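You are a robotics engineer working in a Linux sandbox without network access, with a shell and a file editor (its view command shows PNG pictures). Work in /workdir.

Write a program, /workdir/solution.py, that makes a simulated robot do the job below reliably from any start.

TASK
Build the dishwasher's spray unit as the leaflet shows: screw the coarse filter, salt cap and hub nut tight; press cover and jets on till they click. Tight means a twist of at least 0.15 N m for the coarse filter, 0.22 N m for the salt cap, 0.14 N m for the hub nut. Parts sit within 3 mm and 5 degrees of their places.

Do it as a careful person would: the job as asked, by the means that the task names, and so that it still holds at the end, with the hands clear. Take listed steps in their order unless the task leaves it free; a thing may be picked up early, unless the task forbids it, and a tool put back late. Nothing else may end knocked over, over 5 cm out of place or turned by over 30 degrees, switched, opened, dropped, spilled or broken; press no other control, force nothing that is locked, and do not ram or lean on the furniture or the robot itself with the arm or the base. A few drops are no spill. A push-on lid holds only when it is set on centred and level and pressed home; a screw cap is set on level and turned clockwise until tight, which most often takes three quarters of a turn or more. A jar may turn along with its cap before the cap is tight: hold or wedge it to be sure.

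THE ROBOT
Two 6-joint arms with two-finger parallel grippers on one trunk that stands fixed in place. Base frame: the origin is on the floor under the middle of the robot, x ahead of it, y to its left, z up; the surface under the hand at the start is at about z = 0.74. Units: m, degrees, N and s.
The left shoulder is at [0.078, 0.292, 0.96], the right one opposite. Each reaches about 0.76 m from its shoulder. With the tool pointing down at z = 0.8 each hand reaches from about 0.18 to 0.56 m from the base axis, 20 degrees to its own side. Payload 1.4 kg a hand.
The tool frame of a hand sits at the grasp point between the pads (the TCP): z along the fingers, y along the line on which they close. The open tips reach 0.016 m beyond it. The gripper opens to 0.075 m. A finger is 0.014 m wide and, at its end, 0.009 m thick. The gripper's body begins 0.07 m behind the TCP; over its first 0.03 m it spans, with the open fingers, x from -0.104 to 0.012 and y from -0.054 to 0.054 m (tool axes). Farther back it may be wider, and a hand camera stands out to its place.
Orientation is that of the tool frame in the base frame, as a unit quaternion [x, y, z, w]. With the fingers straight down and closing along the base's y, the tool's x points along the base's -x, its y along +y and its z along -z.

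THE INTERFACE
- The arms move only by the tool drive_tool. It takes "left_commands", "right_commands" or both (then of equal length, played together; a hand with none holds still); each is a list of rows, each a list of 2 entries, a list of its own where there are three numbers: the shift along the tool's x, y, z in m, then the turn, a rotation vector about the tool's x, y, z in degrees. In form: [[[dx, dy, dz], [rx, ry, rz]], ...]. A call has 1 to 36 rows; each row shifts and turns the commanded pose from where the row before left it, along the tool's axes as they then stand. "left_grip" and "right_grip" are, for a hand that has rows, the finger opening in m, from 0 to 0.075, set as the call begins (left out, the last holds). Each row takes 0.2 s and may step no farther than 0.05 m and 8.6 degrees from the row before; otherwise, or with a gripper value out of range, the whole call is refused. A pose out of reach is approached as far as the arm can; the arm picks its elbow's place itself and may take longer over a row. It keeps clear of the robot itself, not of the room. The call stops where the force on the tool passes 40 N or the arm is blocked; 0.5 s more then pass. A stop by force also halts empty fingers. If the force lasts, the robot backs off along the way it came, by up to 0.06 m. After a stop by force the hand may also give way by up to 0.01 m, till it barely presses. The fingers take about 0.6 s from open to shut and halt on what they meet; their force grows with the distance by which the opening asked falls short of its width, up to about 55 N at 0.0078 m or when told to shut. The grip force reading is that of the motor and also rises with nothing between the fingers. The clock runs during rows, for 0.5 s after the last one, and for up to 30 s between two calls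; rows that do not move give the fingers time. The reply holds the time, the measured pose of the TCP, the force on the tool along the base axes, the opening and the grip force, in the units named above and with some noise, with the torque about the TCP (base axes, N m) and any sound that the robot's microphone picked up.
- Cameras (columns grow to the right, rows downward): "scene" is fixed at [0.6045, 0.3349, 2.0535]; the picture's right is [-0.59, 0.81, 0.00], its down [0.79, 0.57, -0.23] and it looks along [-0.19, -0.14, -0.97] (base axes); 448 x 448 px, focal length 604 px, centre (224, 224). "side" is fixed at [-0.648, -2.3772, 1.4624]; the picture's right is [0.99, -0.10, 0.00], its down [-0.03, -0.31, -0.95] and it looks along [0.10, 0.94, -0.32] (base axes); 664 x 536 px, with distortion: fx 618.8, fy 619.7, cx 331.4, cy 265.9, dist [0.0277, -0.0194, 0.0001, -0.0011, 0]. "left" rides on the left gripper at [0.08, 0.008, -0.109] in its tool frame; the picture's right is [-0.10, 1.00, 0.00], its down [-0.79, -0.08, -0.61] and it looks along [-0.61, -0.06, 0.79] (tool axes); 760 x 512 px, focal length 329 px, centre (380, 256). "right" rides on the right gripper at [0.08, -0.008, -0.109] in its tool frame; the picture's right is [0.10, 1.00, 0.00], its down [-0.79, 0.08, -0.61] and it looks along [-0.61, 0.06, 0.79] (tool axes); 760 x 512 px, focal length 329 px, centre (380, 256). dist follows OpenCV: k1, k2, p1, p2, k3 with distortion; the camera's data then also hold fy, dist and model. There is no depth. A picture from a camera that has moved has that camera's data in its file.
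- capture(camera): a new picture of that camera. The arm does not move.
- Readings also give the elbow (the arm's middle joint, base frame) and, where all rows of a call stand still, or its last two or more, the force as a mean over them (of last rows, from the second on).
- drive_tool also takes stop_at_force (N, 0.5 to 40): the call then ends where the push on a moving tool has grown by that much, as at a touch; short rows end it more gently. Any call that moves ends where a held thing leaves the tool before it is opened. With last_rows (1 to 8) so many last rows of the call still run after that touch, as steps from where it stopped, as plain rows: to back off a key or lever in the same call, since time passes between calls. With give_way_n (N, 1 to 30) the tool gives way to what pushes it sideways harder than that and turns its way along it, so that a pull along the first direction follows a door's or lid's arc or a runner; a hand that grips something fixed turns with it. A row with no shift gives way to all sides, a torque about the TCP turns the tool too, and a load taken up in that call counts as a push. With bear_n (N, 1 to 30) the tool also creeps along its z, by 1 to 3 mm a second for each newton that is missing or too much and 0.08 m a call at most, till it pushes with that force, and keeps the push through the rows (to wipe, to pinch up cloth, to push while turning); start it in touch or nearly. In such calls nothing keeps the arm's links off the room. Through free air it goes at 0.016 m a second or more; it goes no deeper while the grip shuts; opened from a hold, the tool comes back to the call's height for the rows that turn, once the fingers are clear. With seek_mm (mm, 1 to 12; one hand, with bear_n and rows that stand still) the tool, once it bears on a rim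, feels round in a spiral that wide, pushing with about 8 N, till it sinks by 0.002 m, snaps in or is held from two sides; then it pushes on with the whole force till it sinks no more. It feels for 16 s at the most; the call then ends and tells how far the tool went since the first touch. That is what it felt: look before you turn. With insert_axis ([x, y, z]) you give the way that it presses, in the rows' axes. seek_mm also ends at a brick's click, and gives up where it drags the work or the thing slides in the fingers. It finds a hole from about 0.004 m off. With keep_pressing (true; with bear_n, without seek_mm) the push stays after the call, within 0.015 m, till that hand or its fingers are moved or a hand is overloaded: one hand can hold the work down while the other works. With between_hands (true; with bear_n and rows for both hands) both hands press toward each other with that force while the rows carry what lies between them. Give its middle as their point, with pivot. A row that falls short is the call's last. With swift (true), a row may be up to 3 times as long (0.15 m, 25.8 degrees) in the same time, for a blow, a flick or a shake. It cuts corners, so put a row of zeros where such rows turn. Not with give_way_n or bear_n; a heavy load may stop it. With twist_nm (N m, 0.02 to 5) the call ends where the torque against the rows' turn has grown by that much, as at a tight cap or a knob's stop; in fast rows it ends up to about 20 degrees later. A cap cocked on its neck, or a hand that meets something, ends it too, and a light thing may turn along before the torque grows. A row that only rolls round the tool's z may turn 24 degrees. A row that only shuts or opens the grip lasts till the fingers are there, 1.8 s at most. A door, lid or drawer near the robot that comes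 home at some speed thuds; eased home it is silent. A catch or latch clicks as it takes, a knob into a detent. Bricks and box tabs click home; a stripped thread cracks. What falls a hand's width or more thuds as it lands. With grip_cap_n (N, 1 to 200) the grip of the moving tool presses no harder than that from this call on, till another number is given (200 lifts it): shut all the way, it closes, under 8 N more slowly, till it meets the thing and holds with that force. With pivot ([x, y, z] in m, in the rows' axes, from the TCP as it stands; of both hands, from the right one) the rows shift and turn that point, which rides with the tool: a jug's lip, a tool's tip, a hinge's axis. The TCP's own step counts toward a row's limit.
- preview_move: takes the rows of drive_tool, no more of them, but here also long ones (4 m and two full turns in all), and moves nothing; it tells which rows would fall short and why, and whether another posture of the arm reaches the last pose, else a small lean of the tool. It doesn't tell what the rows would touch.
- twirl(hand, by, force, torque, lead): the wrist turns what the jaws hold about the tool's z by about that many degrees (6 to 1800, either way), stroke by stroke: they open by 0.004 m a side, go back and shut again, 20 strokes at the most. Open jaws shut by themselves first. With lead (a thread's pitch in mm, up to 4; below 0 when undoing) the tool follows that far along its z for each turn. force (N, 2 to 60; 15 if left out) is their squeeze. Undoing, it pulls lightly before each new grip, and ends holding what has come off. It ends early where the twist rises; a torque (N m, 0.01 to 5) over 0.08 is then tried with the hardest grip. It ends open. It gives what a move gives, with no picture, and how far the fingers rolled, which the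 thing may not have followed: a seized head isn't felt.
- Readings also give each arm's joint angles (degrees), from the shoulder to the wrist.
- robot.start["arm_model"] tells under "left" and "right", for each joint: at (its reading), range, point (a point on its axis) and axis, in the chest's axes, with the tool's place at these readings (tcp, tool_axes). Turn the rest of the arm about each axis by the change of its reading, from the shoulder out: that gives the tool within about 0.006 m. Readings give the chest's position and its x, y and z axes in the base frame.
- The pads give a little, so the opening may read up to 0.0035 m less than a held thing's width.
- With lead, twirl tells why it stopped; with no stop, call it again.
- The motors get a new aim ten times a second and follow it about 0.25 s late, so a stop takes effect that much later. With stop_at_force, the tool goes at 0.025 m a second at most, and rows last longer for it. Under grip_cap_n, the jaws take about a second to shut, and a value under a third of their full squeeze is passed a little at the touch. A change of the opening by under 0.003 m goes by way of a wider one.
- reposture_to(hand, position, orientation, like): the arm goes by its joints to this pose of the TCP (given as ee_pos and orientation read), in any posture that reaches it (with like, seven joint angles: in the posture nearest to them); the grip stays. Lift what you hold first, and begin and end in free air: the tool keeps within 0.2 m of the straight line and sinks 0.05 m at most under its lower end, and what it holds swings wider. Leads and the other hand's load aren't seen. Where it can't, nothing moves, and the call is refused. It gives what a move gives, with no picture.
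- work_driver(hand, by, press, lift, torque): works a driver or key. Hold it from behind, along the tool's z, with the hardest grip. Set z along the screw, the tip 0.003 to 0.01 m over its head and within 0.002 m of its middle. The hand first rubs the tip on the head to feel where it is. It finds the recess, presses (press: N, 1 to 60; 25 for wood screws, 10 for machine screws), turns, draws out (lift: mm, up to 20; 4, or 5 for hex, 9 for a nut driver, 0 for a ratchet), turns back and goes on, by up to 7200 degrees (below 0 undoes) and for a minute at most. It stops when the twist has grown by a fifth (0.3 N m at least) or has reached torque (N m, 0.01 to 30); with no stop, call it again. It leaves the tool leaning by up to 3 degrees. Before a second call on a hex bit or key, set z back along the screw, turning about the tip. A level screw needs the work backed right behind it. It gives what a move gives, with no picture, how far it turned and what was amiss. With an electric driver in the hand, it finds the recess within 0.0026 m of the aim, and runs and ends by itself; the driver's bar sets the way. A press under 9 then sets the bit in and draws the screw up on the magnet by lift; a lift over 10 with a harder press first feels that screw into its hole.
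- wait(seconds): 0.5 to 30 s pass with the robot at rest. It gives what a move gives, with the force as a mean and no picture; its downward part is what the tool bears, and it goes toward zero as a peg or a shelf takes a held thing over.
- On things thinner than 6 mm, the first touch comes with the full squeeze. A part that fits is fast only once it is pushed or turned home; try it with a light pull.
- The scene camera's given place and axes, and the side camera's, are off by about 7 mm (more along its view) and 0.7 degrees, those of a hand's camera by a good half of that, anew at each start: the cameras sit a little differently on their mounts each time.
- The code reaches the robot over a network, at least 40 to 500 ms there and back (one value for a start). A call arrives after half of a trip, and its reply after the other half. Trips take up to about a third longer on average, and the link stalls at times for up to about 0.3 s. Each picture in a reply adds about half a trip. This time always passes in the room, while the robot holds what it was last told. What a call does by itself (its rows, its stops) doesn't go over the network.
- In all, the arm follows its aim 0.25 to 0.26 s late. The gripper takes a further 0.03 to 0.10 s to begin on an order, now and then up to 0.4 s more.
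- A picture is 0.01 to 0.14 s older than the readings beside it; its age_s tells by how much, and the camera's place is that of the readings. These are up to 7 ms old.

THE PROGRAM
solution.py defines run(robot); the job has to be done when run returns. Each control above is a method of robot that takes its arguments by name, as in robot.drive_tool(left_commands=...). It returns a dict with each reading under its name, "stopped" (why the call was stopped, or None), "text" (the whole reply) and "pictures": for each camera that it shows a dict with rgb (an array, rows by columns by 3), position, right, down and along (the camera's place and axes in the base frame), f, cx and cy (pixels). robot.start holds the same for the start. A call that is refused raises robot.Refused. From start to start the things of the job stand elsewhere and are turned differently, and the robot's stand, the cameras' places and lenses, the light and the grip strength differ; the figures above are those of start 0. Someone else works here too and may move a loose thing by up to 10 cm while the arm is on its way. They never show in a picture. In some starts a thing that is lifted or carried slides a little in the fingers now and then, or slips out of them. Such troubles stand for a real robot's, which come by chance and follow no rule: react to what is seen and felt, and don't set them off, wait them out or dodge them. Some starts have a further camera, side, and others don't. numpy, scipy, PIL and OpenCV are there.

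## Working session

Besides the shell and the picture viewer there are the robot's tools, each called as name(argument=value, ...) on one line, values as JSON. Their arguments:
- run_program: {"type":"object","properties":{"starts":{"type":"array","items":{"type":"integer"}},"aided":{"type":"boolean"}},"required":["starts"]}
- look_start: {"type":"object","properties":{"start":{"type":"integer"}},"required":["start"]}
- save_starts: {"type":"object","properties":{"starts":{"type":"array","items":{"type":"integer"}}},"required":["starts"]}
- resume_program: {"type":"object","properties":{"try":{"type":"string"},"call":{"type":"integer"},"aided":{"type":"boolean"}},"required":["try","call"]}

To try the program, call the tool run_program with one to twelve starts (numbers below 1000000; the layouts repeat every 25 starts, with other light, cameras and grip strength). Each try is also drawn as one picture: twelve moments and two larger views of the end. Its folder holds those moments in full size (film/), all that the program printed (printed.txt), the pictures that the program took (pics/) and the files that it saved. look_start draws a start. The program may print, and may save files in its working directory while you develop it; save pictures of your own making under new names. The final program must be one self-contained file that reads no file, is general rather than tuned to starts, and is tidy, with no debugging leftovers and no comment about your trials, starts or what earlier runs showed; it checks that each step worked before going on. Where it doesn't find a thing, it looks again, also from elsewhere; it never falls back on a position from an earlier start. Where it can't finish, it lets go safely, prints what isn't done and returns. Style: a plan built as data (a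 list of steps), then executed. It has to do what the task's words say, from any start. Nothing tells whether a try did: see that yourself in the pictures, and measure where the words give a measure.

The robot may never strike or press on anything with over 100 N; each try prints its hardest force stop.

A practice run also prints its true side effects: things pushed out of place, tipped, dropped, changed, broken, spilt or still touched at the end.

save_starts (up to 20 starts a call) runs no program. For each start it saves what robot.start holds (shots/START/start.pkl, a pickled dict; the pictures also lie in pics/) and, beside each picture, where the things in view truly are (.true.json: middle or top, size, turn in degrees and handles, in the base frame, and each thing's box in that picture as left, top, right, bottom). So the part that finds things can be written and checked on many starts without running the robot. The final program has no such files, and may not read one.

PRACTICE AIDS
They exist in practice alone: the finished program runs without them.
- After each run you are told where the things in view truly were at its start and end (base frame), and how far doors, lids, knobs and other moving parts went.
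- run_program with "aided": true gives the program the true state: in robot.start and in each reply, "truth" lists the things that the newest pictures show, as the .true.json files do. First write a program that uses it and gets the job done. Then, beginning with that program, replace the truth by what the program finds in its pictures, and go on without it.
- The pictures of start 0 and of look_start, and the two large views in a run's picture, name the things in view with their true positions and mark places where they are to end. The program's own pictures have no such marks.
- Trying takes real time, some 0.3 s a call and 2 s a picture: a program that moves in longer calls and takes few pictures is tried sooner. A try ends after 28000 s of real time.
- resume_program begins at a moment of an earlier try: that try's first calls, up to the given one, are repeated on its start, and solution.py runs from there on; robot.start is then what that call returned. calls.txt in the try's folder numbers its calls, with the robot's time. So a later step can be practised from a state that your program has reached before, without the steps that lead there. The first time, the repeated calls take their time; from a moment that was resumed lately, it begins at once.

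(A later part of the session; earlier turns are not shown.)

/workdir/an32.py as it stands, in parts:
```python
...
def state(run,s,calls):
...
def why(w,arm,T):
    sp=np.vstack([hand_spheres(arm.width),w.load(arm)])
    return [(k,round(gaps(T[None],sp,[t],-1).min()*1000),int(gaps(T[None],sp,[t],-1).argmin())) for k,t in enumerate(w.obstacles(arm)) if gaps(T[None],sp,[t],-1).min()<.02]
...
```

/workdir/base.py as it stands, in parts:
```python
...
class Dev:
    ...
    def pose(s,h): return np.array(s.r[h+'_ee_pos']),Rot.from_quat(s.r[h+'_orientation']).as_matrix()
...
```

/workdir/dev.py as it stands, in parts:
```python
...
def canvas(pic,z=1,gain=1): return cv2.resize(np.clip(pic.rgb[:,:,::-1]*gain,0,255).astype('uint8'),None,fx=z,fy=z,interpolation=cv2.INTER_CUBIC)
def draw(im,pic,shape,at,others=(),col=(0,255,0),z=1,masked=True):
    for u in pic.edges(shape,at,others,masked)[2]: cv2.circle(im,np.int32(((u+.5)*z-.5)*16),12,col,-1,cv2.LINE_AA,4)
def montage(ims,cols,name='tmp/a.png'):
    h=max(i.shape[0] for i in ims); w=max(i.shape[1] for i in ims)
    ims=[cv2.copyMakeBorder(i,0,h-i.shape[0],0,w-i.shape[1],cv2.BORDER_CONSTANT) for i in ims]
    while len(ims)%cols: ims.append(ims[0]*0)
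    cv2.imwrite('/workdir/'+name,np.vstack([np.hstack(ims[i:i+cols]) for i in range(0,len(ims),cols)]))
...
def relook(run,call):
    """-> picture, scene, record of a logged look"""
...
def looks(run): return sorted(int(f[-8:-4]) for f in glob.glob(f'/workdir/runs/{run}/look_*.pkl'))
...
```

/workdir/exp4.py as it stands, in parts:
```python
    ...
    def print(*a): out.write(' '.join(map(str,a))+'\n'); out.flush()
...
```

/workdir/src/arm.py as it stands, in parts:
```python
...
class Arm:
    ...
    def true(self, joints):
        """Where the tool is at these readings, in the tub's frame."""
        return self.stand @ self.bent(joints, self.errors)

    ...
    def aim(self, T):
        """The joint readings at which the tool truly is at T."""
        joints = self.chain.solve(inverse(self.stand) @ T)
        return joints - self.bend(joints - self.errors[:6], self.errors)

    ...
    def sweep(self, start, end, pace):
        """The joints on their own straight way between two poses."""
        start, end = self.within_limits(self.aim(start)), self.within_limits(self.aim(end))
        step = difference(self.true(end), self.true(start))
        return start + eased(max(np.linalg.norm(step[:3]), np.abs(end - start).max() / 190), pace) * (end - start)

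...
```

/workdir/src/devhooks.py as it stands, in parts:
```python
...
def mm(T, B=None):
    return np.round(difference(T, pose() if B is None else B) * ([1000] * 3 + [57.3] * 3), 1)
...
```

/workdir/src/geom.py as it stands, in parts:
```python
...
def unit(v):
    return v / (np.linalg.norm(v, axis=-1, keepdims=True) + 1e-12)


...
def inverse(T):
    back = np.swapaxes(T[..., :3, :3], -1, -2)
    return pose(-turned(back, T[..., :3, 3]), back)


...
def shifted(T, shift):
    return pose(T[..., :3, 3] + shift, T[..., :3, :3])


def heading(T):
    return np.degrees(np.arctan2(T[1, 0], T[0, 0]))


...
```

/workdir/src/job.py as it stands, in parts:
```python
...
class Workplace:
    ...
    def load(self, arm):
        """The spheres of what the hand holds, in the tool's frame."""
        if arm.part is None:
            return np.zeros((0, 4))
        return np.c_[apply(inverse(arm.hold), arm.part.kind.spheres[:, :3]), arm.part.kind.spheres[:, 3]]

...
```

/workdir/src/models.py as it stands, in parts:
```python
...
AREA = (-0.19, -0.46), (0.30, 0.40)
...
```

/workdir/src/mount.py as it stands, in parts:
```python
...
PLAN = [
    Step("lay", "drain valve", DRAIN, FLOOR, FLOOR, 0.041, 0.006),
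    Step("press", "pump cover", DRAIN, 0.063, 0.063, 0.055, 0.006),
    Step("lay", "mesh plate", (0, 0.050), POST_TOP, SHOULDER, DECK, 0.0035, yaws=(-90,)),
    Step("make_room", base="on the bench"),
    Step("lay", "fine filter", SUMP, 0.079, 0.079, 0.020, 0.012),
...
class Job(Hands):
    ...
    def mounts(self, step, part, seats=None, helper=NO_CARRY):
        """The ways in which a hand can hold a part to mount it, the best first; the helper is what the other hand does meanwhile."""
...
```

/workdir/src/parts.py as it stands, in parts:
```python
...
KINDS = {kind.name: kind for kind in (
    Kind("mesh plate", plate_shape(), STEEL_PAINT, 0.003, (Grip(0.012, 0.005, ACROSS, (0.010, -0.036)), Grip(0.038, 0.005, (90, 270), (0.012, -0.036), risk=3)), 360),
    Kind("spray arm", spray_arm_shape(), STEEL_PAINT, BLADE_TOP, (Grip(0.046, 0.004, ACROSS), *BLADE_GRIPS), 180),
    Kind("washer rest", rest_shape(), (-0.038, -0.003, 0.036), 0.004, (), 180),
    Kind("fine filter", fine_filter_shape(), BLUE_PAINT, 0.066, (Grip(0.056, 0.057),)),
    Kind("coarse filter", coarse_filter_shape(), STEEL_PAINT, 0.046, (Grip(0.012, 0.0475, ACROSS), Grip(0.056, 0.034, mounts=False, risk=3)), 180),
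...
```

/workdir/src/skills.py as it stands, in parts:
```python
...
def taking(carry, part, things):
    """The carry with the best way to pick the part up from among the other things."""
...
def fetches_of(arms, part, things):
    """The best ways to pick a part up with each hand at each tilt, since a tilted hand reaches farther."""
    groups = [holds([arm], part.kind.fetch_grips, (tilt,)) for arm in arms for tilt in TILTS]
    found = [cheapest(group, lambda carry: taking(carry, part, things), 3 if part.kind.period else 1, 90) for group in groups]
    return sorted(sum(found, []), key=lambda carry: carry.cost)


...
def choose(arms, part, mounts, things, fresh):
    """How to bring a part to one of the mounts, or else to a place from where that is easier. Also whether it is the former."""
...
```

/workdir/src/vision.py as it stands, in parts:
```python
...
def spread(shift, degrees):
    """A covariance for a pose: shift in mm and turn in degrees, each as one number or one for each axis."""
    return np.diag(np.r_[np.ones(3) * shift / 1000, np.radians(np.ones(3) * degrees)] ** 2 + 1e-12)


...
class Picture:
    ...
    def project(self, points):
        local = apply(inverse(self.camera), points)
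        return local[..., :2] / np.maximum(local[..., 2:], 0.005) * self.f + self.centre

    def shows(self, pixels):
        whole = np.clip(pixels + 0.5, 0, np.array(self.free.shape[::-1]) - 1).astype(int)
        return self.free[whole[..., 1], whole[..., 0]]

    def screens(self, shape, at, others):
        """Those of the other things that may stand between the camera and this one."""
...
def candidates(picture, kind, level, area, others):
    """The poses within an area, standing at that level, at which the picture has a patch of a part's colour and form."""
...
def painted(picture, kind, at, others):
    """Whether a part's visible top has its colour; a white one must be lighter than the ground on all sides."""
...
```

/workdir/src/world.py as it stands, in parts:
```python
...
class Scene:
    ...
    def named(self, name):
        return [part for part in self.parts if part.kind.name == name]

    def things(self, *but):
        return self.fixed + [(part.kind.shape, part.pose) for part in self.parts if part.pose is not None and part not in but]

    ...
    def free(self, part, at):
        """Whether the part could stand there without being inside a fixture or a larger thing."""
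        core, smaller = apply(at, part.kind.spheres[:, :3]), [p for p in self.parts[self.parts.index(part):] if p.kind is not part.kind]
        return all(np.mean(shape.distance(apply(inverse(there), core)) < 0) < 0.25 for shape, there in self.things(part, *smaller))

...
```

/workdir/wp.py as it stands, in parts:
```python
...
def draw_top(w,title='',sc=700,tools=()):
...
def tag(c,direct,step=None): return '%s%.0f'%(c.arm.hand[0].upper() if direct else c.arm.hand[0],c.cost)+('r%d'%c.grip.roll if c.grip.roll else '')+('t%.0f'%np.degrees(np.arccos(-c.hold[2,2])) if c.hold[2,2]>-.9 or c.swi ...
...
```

```bash
cd /workdir; cat > an48.py <<'EOF'
from an32 import *
run='036_start100'; L=looks(run); w,arm=state(run,0,[c for c in L if c<=81]); part=w.scene.named('mesh plate')[0]; step=PLAN[2]
ims=[draw_top(w,run)]
c,direct=choose(w.arms,part,w.mounts(step,part),w.scene.things(part),True); print(tag(c,direct),mm(c.source),mm(c.target),mm(c.hold))
arm.joints=arm.aim(shifted(c.source@c.hold,(0,.02,.033))); arm.part,arm.hold,arm.width=part,c.hold,.011; part.pose=None
goal=shifted(c.target,.03*Z)@c.hold
print(arm.joints,arm.aim(goal),why(w,arm,arm.tool),why(w,arm,goal))
for h in 0.05,.15,.25:
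    a,b=(shifted(T,max(0,h-T[2,3])*Z) for T in (arm.tool,goal)); print(h,[why(w,arm,T) for T in arm.true(arm.sweep(a,b,.05))])
print([tag(m,True)+' %d'%heading(m.hold) for m in w.mounts(step,part)])
run='036_start106'; L=looks(run); w,arm=state(run,6,L); part=w.scene.named('mesh plate')[0]; print(mm(part.pose))
ims+=[draw_top(w,run)]; montage(ims,1)
m=w.mounts(step,part); print([tag(m,True)+' %d'%heading(m.hold) for m in m])
print([tag(taking(c,part,w.scene.things(part)),True) for c in m])
print([tag(c,True)+' %d'%heading(c.hold) for c in fetches_of(w.arms,part,w.scene.things(part))])
print([(p.kind.name,mm(p.pose)[:3]) for p in w.scene.parts if p.pose is not None])
EOF
python3 an48.py
```

```text
l9 [-33.3 257.    0.   -0.    0.   82. ] [-89. 280.   0.   0.   0. 168.] [ 10. -36.  21.   0. 180.   0.]
[-35.65  33.81 105.33  39.49  88.21  45.57] [-53.93  16.29 133.66  28.66  88.4  113.29] [(0, 15, 75)] [(3, 9, 194)]
0.05 [[(0, 16, 75)], [(0, 20, 75)], [(0, 15, 169), (1, 15, 48)], [(0, 7, 182), (1, 7, 48)], [(0, -2, 182), (1, 1, 48)], [(0, -1, 182), (1, 0, 48)], [(0, 6, 182), (1, 2, 48)], [(0, 17, 182), (1, 8, 48), (3, 15, 194)], [(1, 15, 48), (3, 8, 194)], [(1, 20, 48), (3, 9, 194)], [(3, 9, 194)]]
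0.15 [[], [], [(1, 15, 48)], [(1, 7, 48)], [(1, 2, 48)], [(1, 0, 48)], [(1, 3, 48)], [(1, 9, 48), (3, 14, 194)], [(1, 15, 48), (3, 6, 194)], [(1, 20, 48), (3, 4, 194)], [(3, 4, 194)]]
0.25 [[], [], [(1, 15, 48)], [(1, 7, 48)], [(1, 2, 48)], [(1, 0, 48)], [(1, 3, 48)], [(1, 9, 48)], [(1, 15, 48)], [(1, 20, 48)], []]
['L0 0', 'L2 0', 'L3 0', 'L8 0', 'L9 180', 'L18 180', 'L21t34 180', 'L28t34W -90', 'L34t43 180', 'R39t34 0']
[ 46.2 273.8   0.    0.   -0.  105.2]
['R3 0', 'L4 0', 'R5W 89', 'R6W 89', 'R7 0', 'L9 180', 'L18 180', 'L21t34 180', 'R30t34 0', 'L34t43 180']
['R1003', 'L1042', 'R1005W', 'R1006W', 'R1007', 'L1039', 'L1051', 'L1048t34', 'R1030t34', 'L1063t43']
[]
[('mesh plate', array([ 46.2, 273.8,   0. ])), ('spray arm', array([ 92.5, 230.1,   0. ])), ('washer rest', array([  16.2, -213.3,    0. ])), ('fine filter', array([139.8, -20.7,  -0. ])), ('coarse filter', array([ 149. , -158.3,   -0. ])), ('salt cap', array([ 219.2, -318.2,    0. ])), ('salt seal', array([  10.1, -179.5,   14. ])), ('bearing washer', array([  20.8, -252.5,   14. ])), ('hub nut', array([ -70.3, -171.3,    0. ])), ('pump cover', array([-36.,  40.,  55.])), ('drain valve', array([-36.,  40.,  41.])), ('orange jet', array([202.3, -90.5,  -0. ])), ('orange jet', array([-101.2,   54.4,   -0. ])), ('white jet', array([ -14. , -327.9,    0. ])), ('white jet', array([ -71.5, -324.2,    0. ]))]
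```

View /workdir/tmp/a.png

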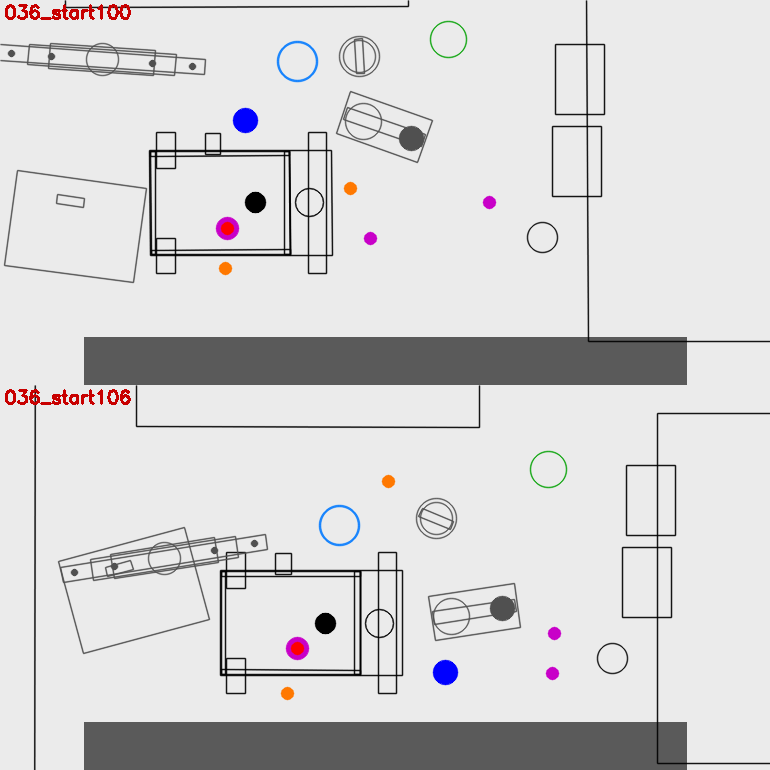

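```bash
cd /workdir; cat > an49.py <<'EOF'
from wp import *
run='036_start106'; prev=None; ims=[]
L=looks(run)
for a,b in zip(L,L[1:]):
    d=pickle.load(open(f'runs/{run}/look_{b:04d}.pkl','rb')); T=d['poses'][1]
    if T is not None and (prev is None or np.abs(T-prev).max()>1e-4): print(a,b,mm(T)); prev=T
for c in L[2:10]:
    pic,S,d=relook(run,c)
    S.parts[1].pose=None; d2=pickle.load(open(f'runs/{run}/look_{L[-1]:04d}.pkl','rb'))
    pic.camera=inverse(d2['tub'])@d['tub']@pic.camera
    fit=pic.fit(KINDS['spray arm'].shape,prev,spread((8,8,1.5),(0,0,8)),[],reach=3); print(c,fit.share,fit.count)
    if fit.share>.6 and fit.count>40 and len(ims)<2: im=canvas(pic); draw(im,pic,KINDS['spray arm'].shape,fit.pose); ims.append(im)
run='036_start110'; k=KINDS['pump cover']; T=pose((-.116,-.261,0)); res=[]
for c in looks(run)[:45]:
    pic,S,d=relook(run,c); u=pic.project(T[:3,3])
    if not pic.shows(u[None])[0]: continue
    part=S.named('pump cover')[0]; others=S.things(part)
    fit=pic.fit(k.shape,T,spread((8,8,0),0),pic.screens(k.shape,T,others),reach=9)
    cand=[mm(a)[:2] for a in candidates(pic,k,0,AREA,S.fixed[:1])]
    print(c,d['hand'],np.round(u),'%.2f %d'%(fit.share,fit.count),'painted',painted(pic,k,fit.pose,others),'free',S.free(part,fit.pose),'steep %.2f'%unit(pic.camera[:3,3]-T[:3,3])[2],cand)
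    if len(ims)<4 and unit(pic.camera[:3,3]-T[:3,3])[2]>.7: im=canvas(pic); draw(im,pic,k.shape,fit.pose); ims.append(im)
montage(ims,2)
EOF
python3 an49.py
```

```text
29 32 [ 92.5 230.1   0.   -0.    0.   99.1]
8 0.0 0
11 0.5528846153846154 115
14 0.1388888888888889 10
19 0.4008438818565401 95
23 0.375 75
26 0.3824884792626728 83
29 0.4567901234567901 111
32 0.35714285714285715 5
4 right [487.  10.] 0.92 36 painted True free True steep 0.96 [array([ 238., -314.]), array([ 286., -430.]), array([  82., -434.]), array([  64., -432.])]
8 left [353. 302.] 0.82 54 painted False free True steep 0.69 [array([ 240., -302.]), array([-114., -266.]), array([-156.,   36.]), array([  -2., -196.])]
14 left [145. 221.] 0.79 52 painted True free True steep 0.70 [array([ 236., -212.]), array([-148., -314.]), array([-148., -216.]), array([-148., -446.])]
31 right [74.  2.] 0.69 27 painted False free True steep 0.76 [array([ 240., -310.]), array([ 148., -314.]), array([  12., -310.]), array([ -64., -308.])]
47 left [442. 154.] 1.00 66 painted False free True steep 0.92 [array([-142.,  -92.]), array([-156.,   92.]), array([ -70., -308.]), array([-158.,  -82.])]
76 left [416. 127.] 0.89 59 painted False free True steep 0.85 [array([-140.,  -68.]), array([ -70., -306.]), array([-168., -170.]), array([-140., -178.])]
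88 right [482. 238.] 0.69 24 painted False free True steep 0.78 [array([  12., -310.]), array([ -64., -310.]), array([  -2., -194.]), array([-118., -268.])]
108 left [213. 303.] 0.82 33 painted True free True steep 0.45 [array([-146., -208.]), array([-146.,   22.]), array([-146., -192.]), array([-146., -106.])]
115 right [565. 118.] 0.76 50 painted False free True steep 0.78 [array([-132., -100.]), array([  -2., -194.]), array([ -74., -312.]), array([140., 130.])]
118 right [563. 116.] 1.00 66 painted True free True steep 0.81 [array([-112., -264.]), array([-144., -220.]), array([ 104., -436.]), array([ -74., -320.])]
169 right [565. 292.] 0.79 52 painted False free True steep 0.63 [array([ -64., -308.]), array([ 78., 198.]), array([132., -14.]), array([-114., -262.])]
172 right [512. 166.] 0.89 59 painted False free True steep 0.86 [array([-140.,  -58.]), array([-156.,  134.]), array([-140., -164.]), array([ -70., -304.])]
```

View /workdir/tmp/a.png

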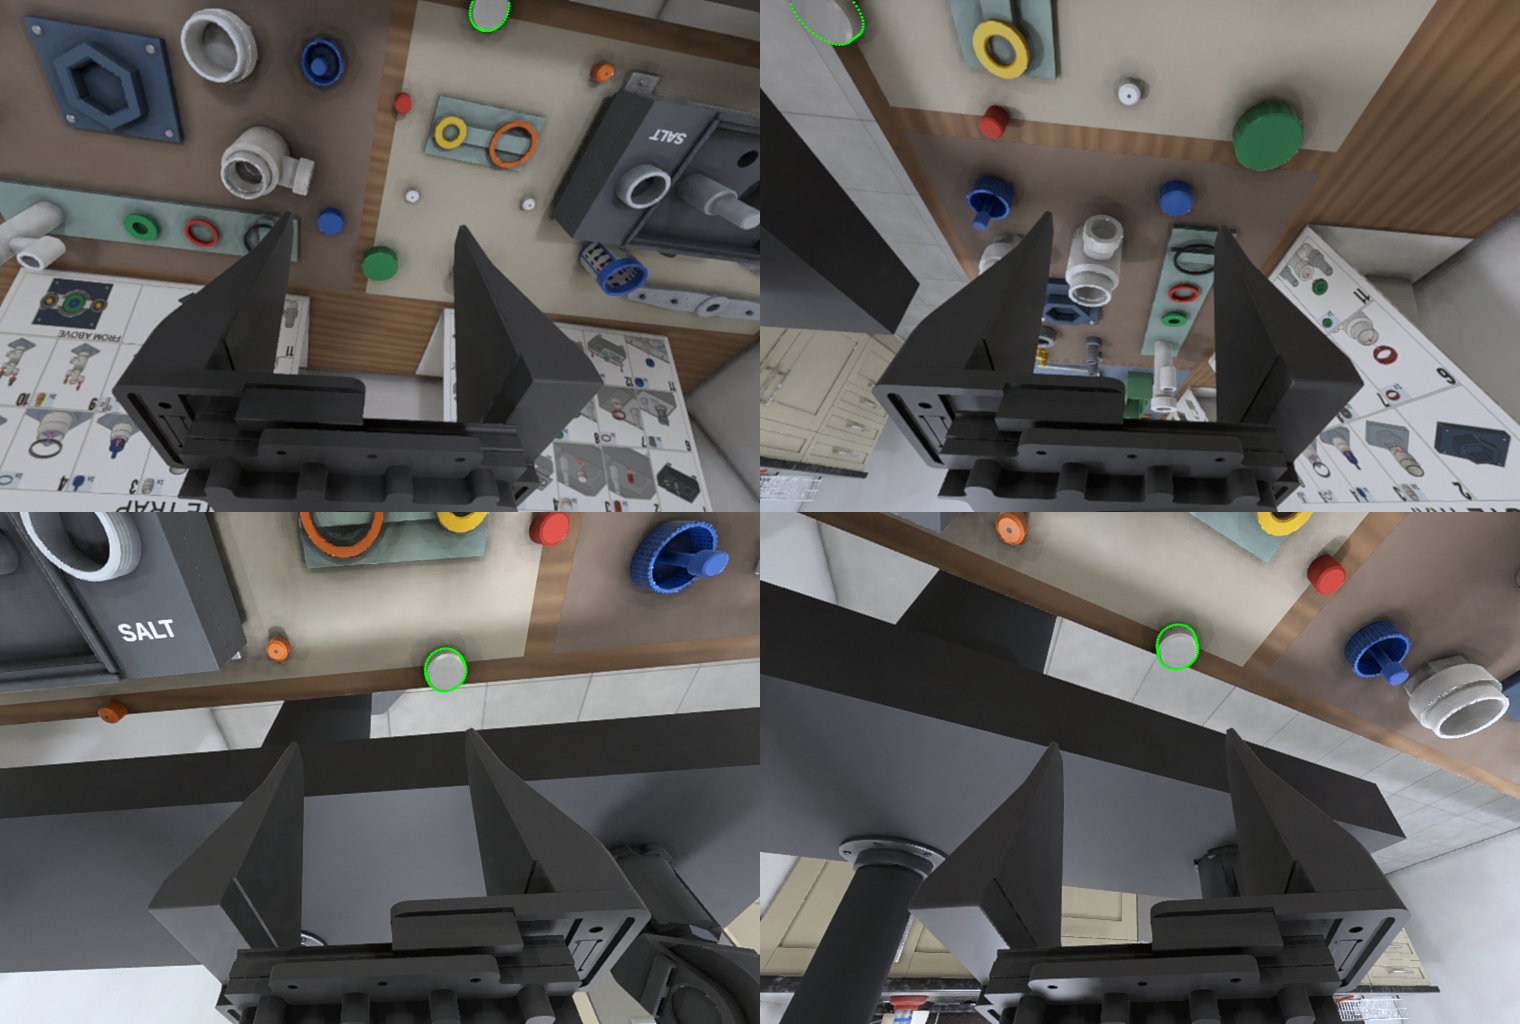

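```bash
cd /workdir; cat src/ORDER; wc -l src/*.py; cat mk.sh; cat src/geom.py src/shape.py
```

```text
geom shape models parts vision arm world planner job skills mount
   281 src/arm.py
    51 src/devhooks.py
    81 src/geom.py
   129 src/job.py
    14 src/main.py
    75 src/models.py
   421 src/mount.py
   154 src/parts.py
   144 src/planner.py
   104 src/shape.py
   294 src/skills.py
   255 src/vision.py
    77 src/world.py
  2080 total
#!/bin/bash
# mk.sh [tail.py] : development build
cd /workdir; (for m in $(cat src/ORDER) devhooks; do cat src/$m.py; done; cat src/main.py; echo; echo "_run = run
def run(robot): _run(Counting(robot, robot.start))"; for f in "$@"; do cat $f; done) > solution.py; python3 -m py_compile solution.py
import re
from dataclasses import dataclass, replace
from functools import cached_property, lru_cache
from itertools import product

import cv2
import numpy as np
from scipy.optimize import least_squares
from scipy.spatial.transform import Rotation

# ---------------------------------------------------------------- poses (4 x 4 matrices)

X, Y, Z = np.eye(3)


def unit(v):
    return v / (np.linalg.norm(v, axis=-1, keepdims=True) + 1e-12)


def dot(a, b):
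    return np.sum(a * b, -1)


def rot(vector):
    """The rotation matrices of rotation vectors in radians."""
    return Rotation.from_rotvec(np.array(vector, float).reshape(-1, 3)).as_matrix().reshape(np.shape(vector) + (3,))


def turn(axis, degrees):
    return rot(axis * np.radians(degrees)[..., None])


def rotvec(matrix):
    return Rotation.from_matrix(matrix).as_rotvec()


def turned(rotation, vector):
    return (rotation @ np.asarray(vector, float)[..., None])[..., 0]


def angle_about(axis, a, b):
    """The degrees by which a has to turn about the axis to point like b."""
    return np.degrees(np.arctan2(dot(axis, np.cross(a, b)), dot(a, b) - dot(a, axis) * dot(b, axis)))


def pose(position=(0, 0, 0), rotation=np.eye(3)):
    T = np.zeros(np.broadcast_shapes(np.shape(position)[:-1], rotation.shape[:-2]) + (4, 4))
    T[..., :3, :3], T[..., :3, 3], T[..., 3, 3] = rotation, position, 1
    return T


def inverse(T):
    back = np.swapaxes(T[..., :3, :3], -1, -2)
    return pose(-turned(back, T[..., :3, 3]), back)


def apply(T, points):
    """The points as a pose carries them; for many poses, all of the points for each."""
    return np.asarray(points) @ np.swapaxes(T[..., :3, :3], -1, -2) + (T[:3, 3] if T.ndim == 2 else T[:, None, :3, 3])


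def nudged(T, step):
    """T shifted by step[:3] and turned about its own origin by step[3:], along the outer axes."""
    return pose(T[..., :3, 3] + step[..., :3], rot(step[..., 3:]) @ T[..., :3, :3])


def difference(A, B):
    """The step that nudges B into A."""
    return np.concatenate([A[..., :3, 3] - B[..., :3, 3], rotvec(A[..., :3, :3] @ np.swapaxes(B[..., :3, :3], -1, -2))], -1)


def shifted(T, shift):
    return pose(T[..., :3, 3] + shift, T[..., :3, :3])


def heading(T):
    return np.degrees(np.arctan2(T[1, 0], T[0, 0]))


def wrap(degrees, period=360.0):
    return (degrees + period / 2) % period - period / 2


# ---------------------------------------------------------------- shapes of things

# A cue weighs lightness, red against green and yellow against blue so that a thing stands out from its ground.
ANY, LIGHT, DARK, GREY = (0, 0, 0), (1, 0, 0), (-1, 0, 0), (0, -0.5, -2)


class Shape:
    """A thing as a camera sees it: points along its edges, and solids that hide what lies behind.

    An edge point has a tangent, the normals of its two faces, the radius of its rounding and a cue. It
    counts where it is part of the outline or, if it is a crease, wherever one of its faces is seen.
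    """

    def __init__(self, boxes=(), tubes=()):
        self.edges = np.zeros((0, 17))
        self.boxes, self.tubes = [np.array(box) for box in boxes], list(tubes)

    @cached_property
    def bounds(self):
        corners = np.vstack(self.boxes + [[(x - r, y - r, low), (x + r, y + r, high)] for x, y, _, r, low, high in self.tubes] + [self.edges[:, :3]])
        return np.array([corners.min(0), corners.max(0)])

    def edge(self, points, tangent, one, other, bevel=0.0, cue=ANY, crease=False):
        rows = np.zeros((len(points), 17))
        rows[:, 0:3] = points - bevel * (np.asarray(one) + other)
        rows[:, 3:6], rows[:, 6:9], rows[:, 9:12], rows[:, 12:] = tangent, one, other, (bevel, crease, *cue)
        self.edges = np.vstack([self.edges, rows])

    def circle(self, centre, radius, face=1, hole=False, count=48, **look):
        """The upper (face 1) or lower (face -1) rim of an upright cylinder or hole."""
        angles = (np.arange(count) + 0.5) * 2 * np.pi / count
        out = np.c_[np.cos(angles), np.sin(angles), np.zeros(count)]
        self.edge(centre + radius * out, np.cross(Z, out), face * Z, -out if hole else out, **look)

    def line(self, start, end, one, other, count=20, **look):
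        start, end = np.array(start), np.array(end)
        self.edge(start + np.linspace(0.06, 0.94, count)[:, None] * (end - start), unit(end - start), one, other, **look)

    def cylinder(self, radius, low, high, xy=(0, 0), bore=0.0, bevel=0.0005, cue=ANY, count=48, foot=True):
        self.circle((*xy, high), radius, count=count, bevel=bevel, cue=cue)
        if foot:
            self.circle((*xy, low), radius, face=-1, count=count, bevel=bevel, cue=cue)
        heights = np.linspace(low, high, 3 + min(10, int(count * (high - low) / (6 * radius))))[1:-1]
        for side in (1, -1):
            self.edge([(*xy, z) for z in heights], side * Z, np.zeros(3), np.zeros(3), bevel=radius, cue=cue)
        self.tubes.append((*xy, bore, radius, low, high))
        return self

    def block(self, low, high, count=10, **look):
        corners = np.array([low, high])
        for a, b, c in ((0, 1, 2), (1, 2, 0), (2, 0, 1)):
            for i, j in ((0, 0), (0, 1), (1, 0), (1, 1)):
                ends = corners.copy()
                ends[:, b], ends[:, c] = corners[i, b], corners[j, c]
                self.line(*ends, (2 * i - 1) * np.eye(3)[b], (2 * j - 1) * np.eye(3)[c],
                          count=int(count * np.ptp(ends[:, a]) / np.ptp(corners, axis=0).max() + 0.5), **look)
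        self.boxes.append(corners)

    def outline(self, eye):
        """The edge points as they lie for an eye there, the way out of the thing at each, and which of them show."""
        core, tangent, one, other = np.hsplit(self.edges[:, :12], 4)
        bevel = self.edges[:, 12:13]
        ray = core - eye
        across = ray - np.sum(ray * tangent, 1, keepdims=True) * tangent
        out = unit(np.cross(tangent, ray))
        flank = ~one.any(1)
        fronts = (np.sum(one * ray, 1) < 0).astype(int) + (np.sum(other * ray, 1) < 0)
        creased = (fronts == 2) & (self.edges[:, 13] > 0)
        out *= np.where(flank | (np.sum(out * np.where(creased[:, None], other, one + other), 1) > 0), 1, -1)[:, None]
        sine = np.clip(bevel / (np.linalg.norm(across, axis=1, keepdims=True) + 1e-9), 0, 0.99)
        lean = np.where(creased[:, None], unit(one + other), out * np.sqrt(1 - sine ** 2) - unit(across) * sine)
        return core + bevel * lean, out, flank | (fronts == 1) | creased

    def hides(self, eye, points, margin=0.0):
        """Which of the points the thing's solids hide from the eye."""
        ray = points - eye
        ray = np.where(np.abs(ray) < 1e-9, 1e-9, ray)
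        hidden = np.zeros(len(points), bool)
        for low, high in self.boxes:
            a, b = (low - margin - eye) / ray, (high + margin - eye) / ray
            hidden |= np.maximum(np.minimum(a, b).max(1), 0) < np.minimum(np.maximum(a, b).min(1), 1)
        for x, y, bore, radius, low, high in self.tubes:
            a, b = (low - margin - eye[2]) / ray[:, 2], (high + margin - eye[2]) / ray[:, 2]
            enter, leave = np.maximum(np.minimum(a, b), 0), np.minimum(np.maximum(a, b), 1)
            offset, flat = eye[:2] - (x, y), ray[:, :2]
            nearest = np.clip(-(flat @ offset) / np.sum(flat * flat, 1), enter, leave)
            near, first, last = (np.linalg.norm(offset + t[:, None] * flat, axis=1) for t in (nearest, enter, leave))
            hidden |= (enter < leave) & (near < radius + margin) & (np.maximum(first, last) > bore - margin)
        return hidden

    def distance(self, points):
        """How far each point lies outside the thing's solids."""
        points, nearest = np.ascontiguousarray(points.T), np.inf
        for low, high in self.boxes:
            beyond = np.maximum(low[:, None] - points, points - high[:, None])
            nearest = np.minimum(nearest, np.sqrt(np.sum(np.maximum(beyond, 0) ** 2, 0)) + np.minimum(beyond.max(0), 0))
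        for x, y, _, radius, low, high in self.tubes:
            side = np.sqrt((points[0] - x) ** 2 + (points[1] - y) ** 2) - radius
            end = np.maximum(low - points[2], points[2] - high)
            outside = np.sqrt(np.maximum(side, 0) ** 2 + np.maximum(end, 0) ** 2)
            nearest = np.minimum(nearest, outside + np.minimum(np.maximum(side, end), 0))
        return nearest
```

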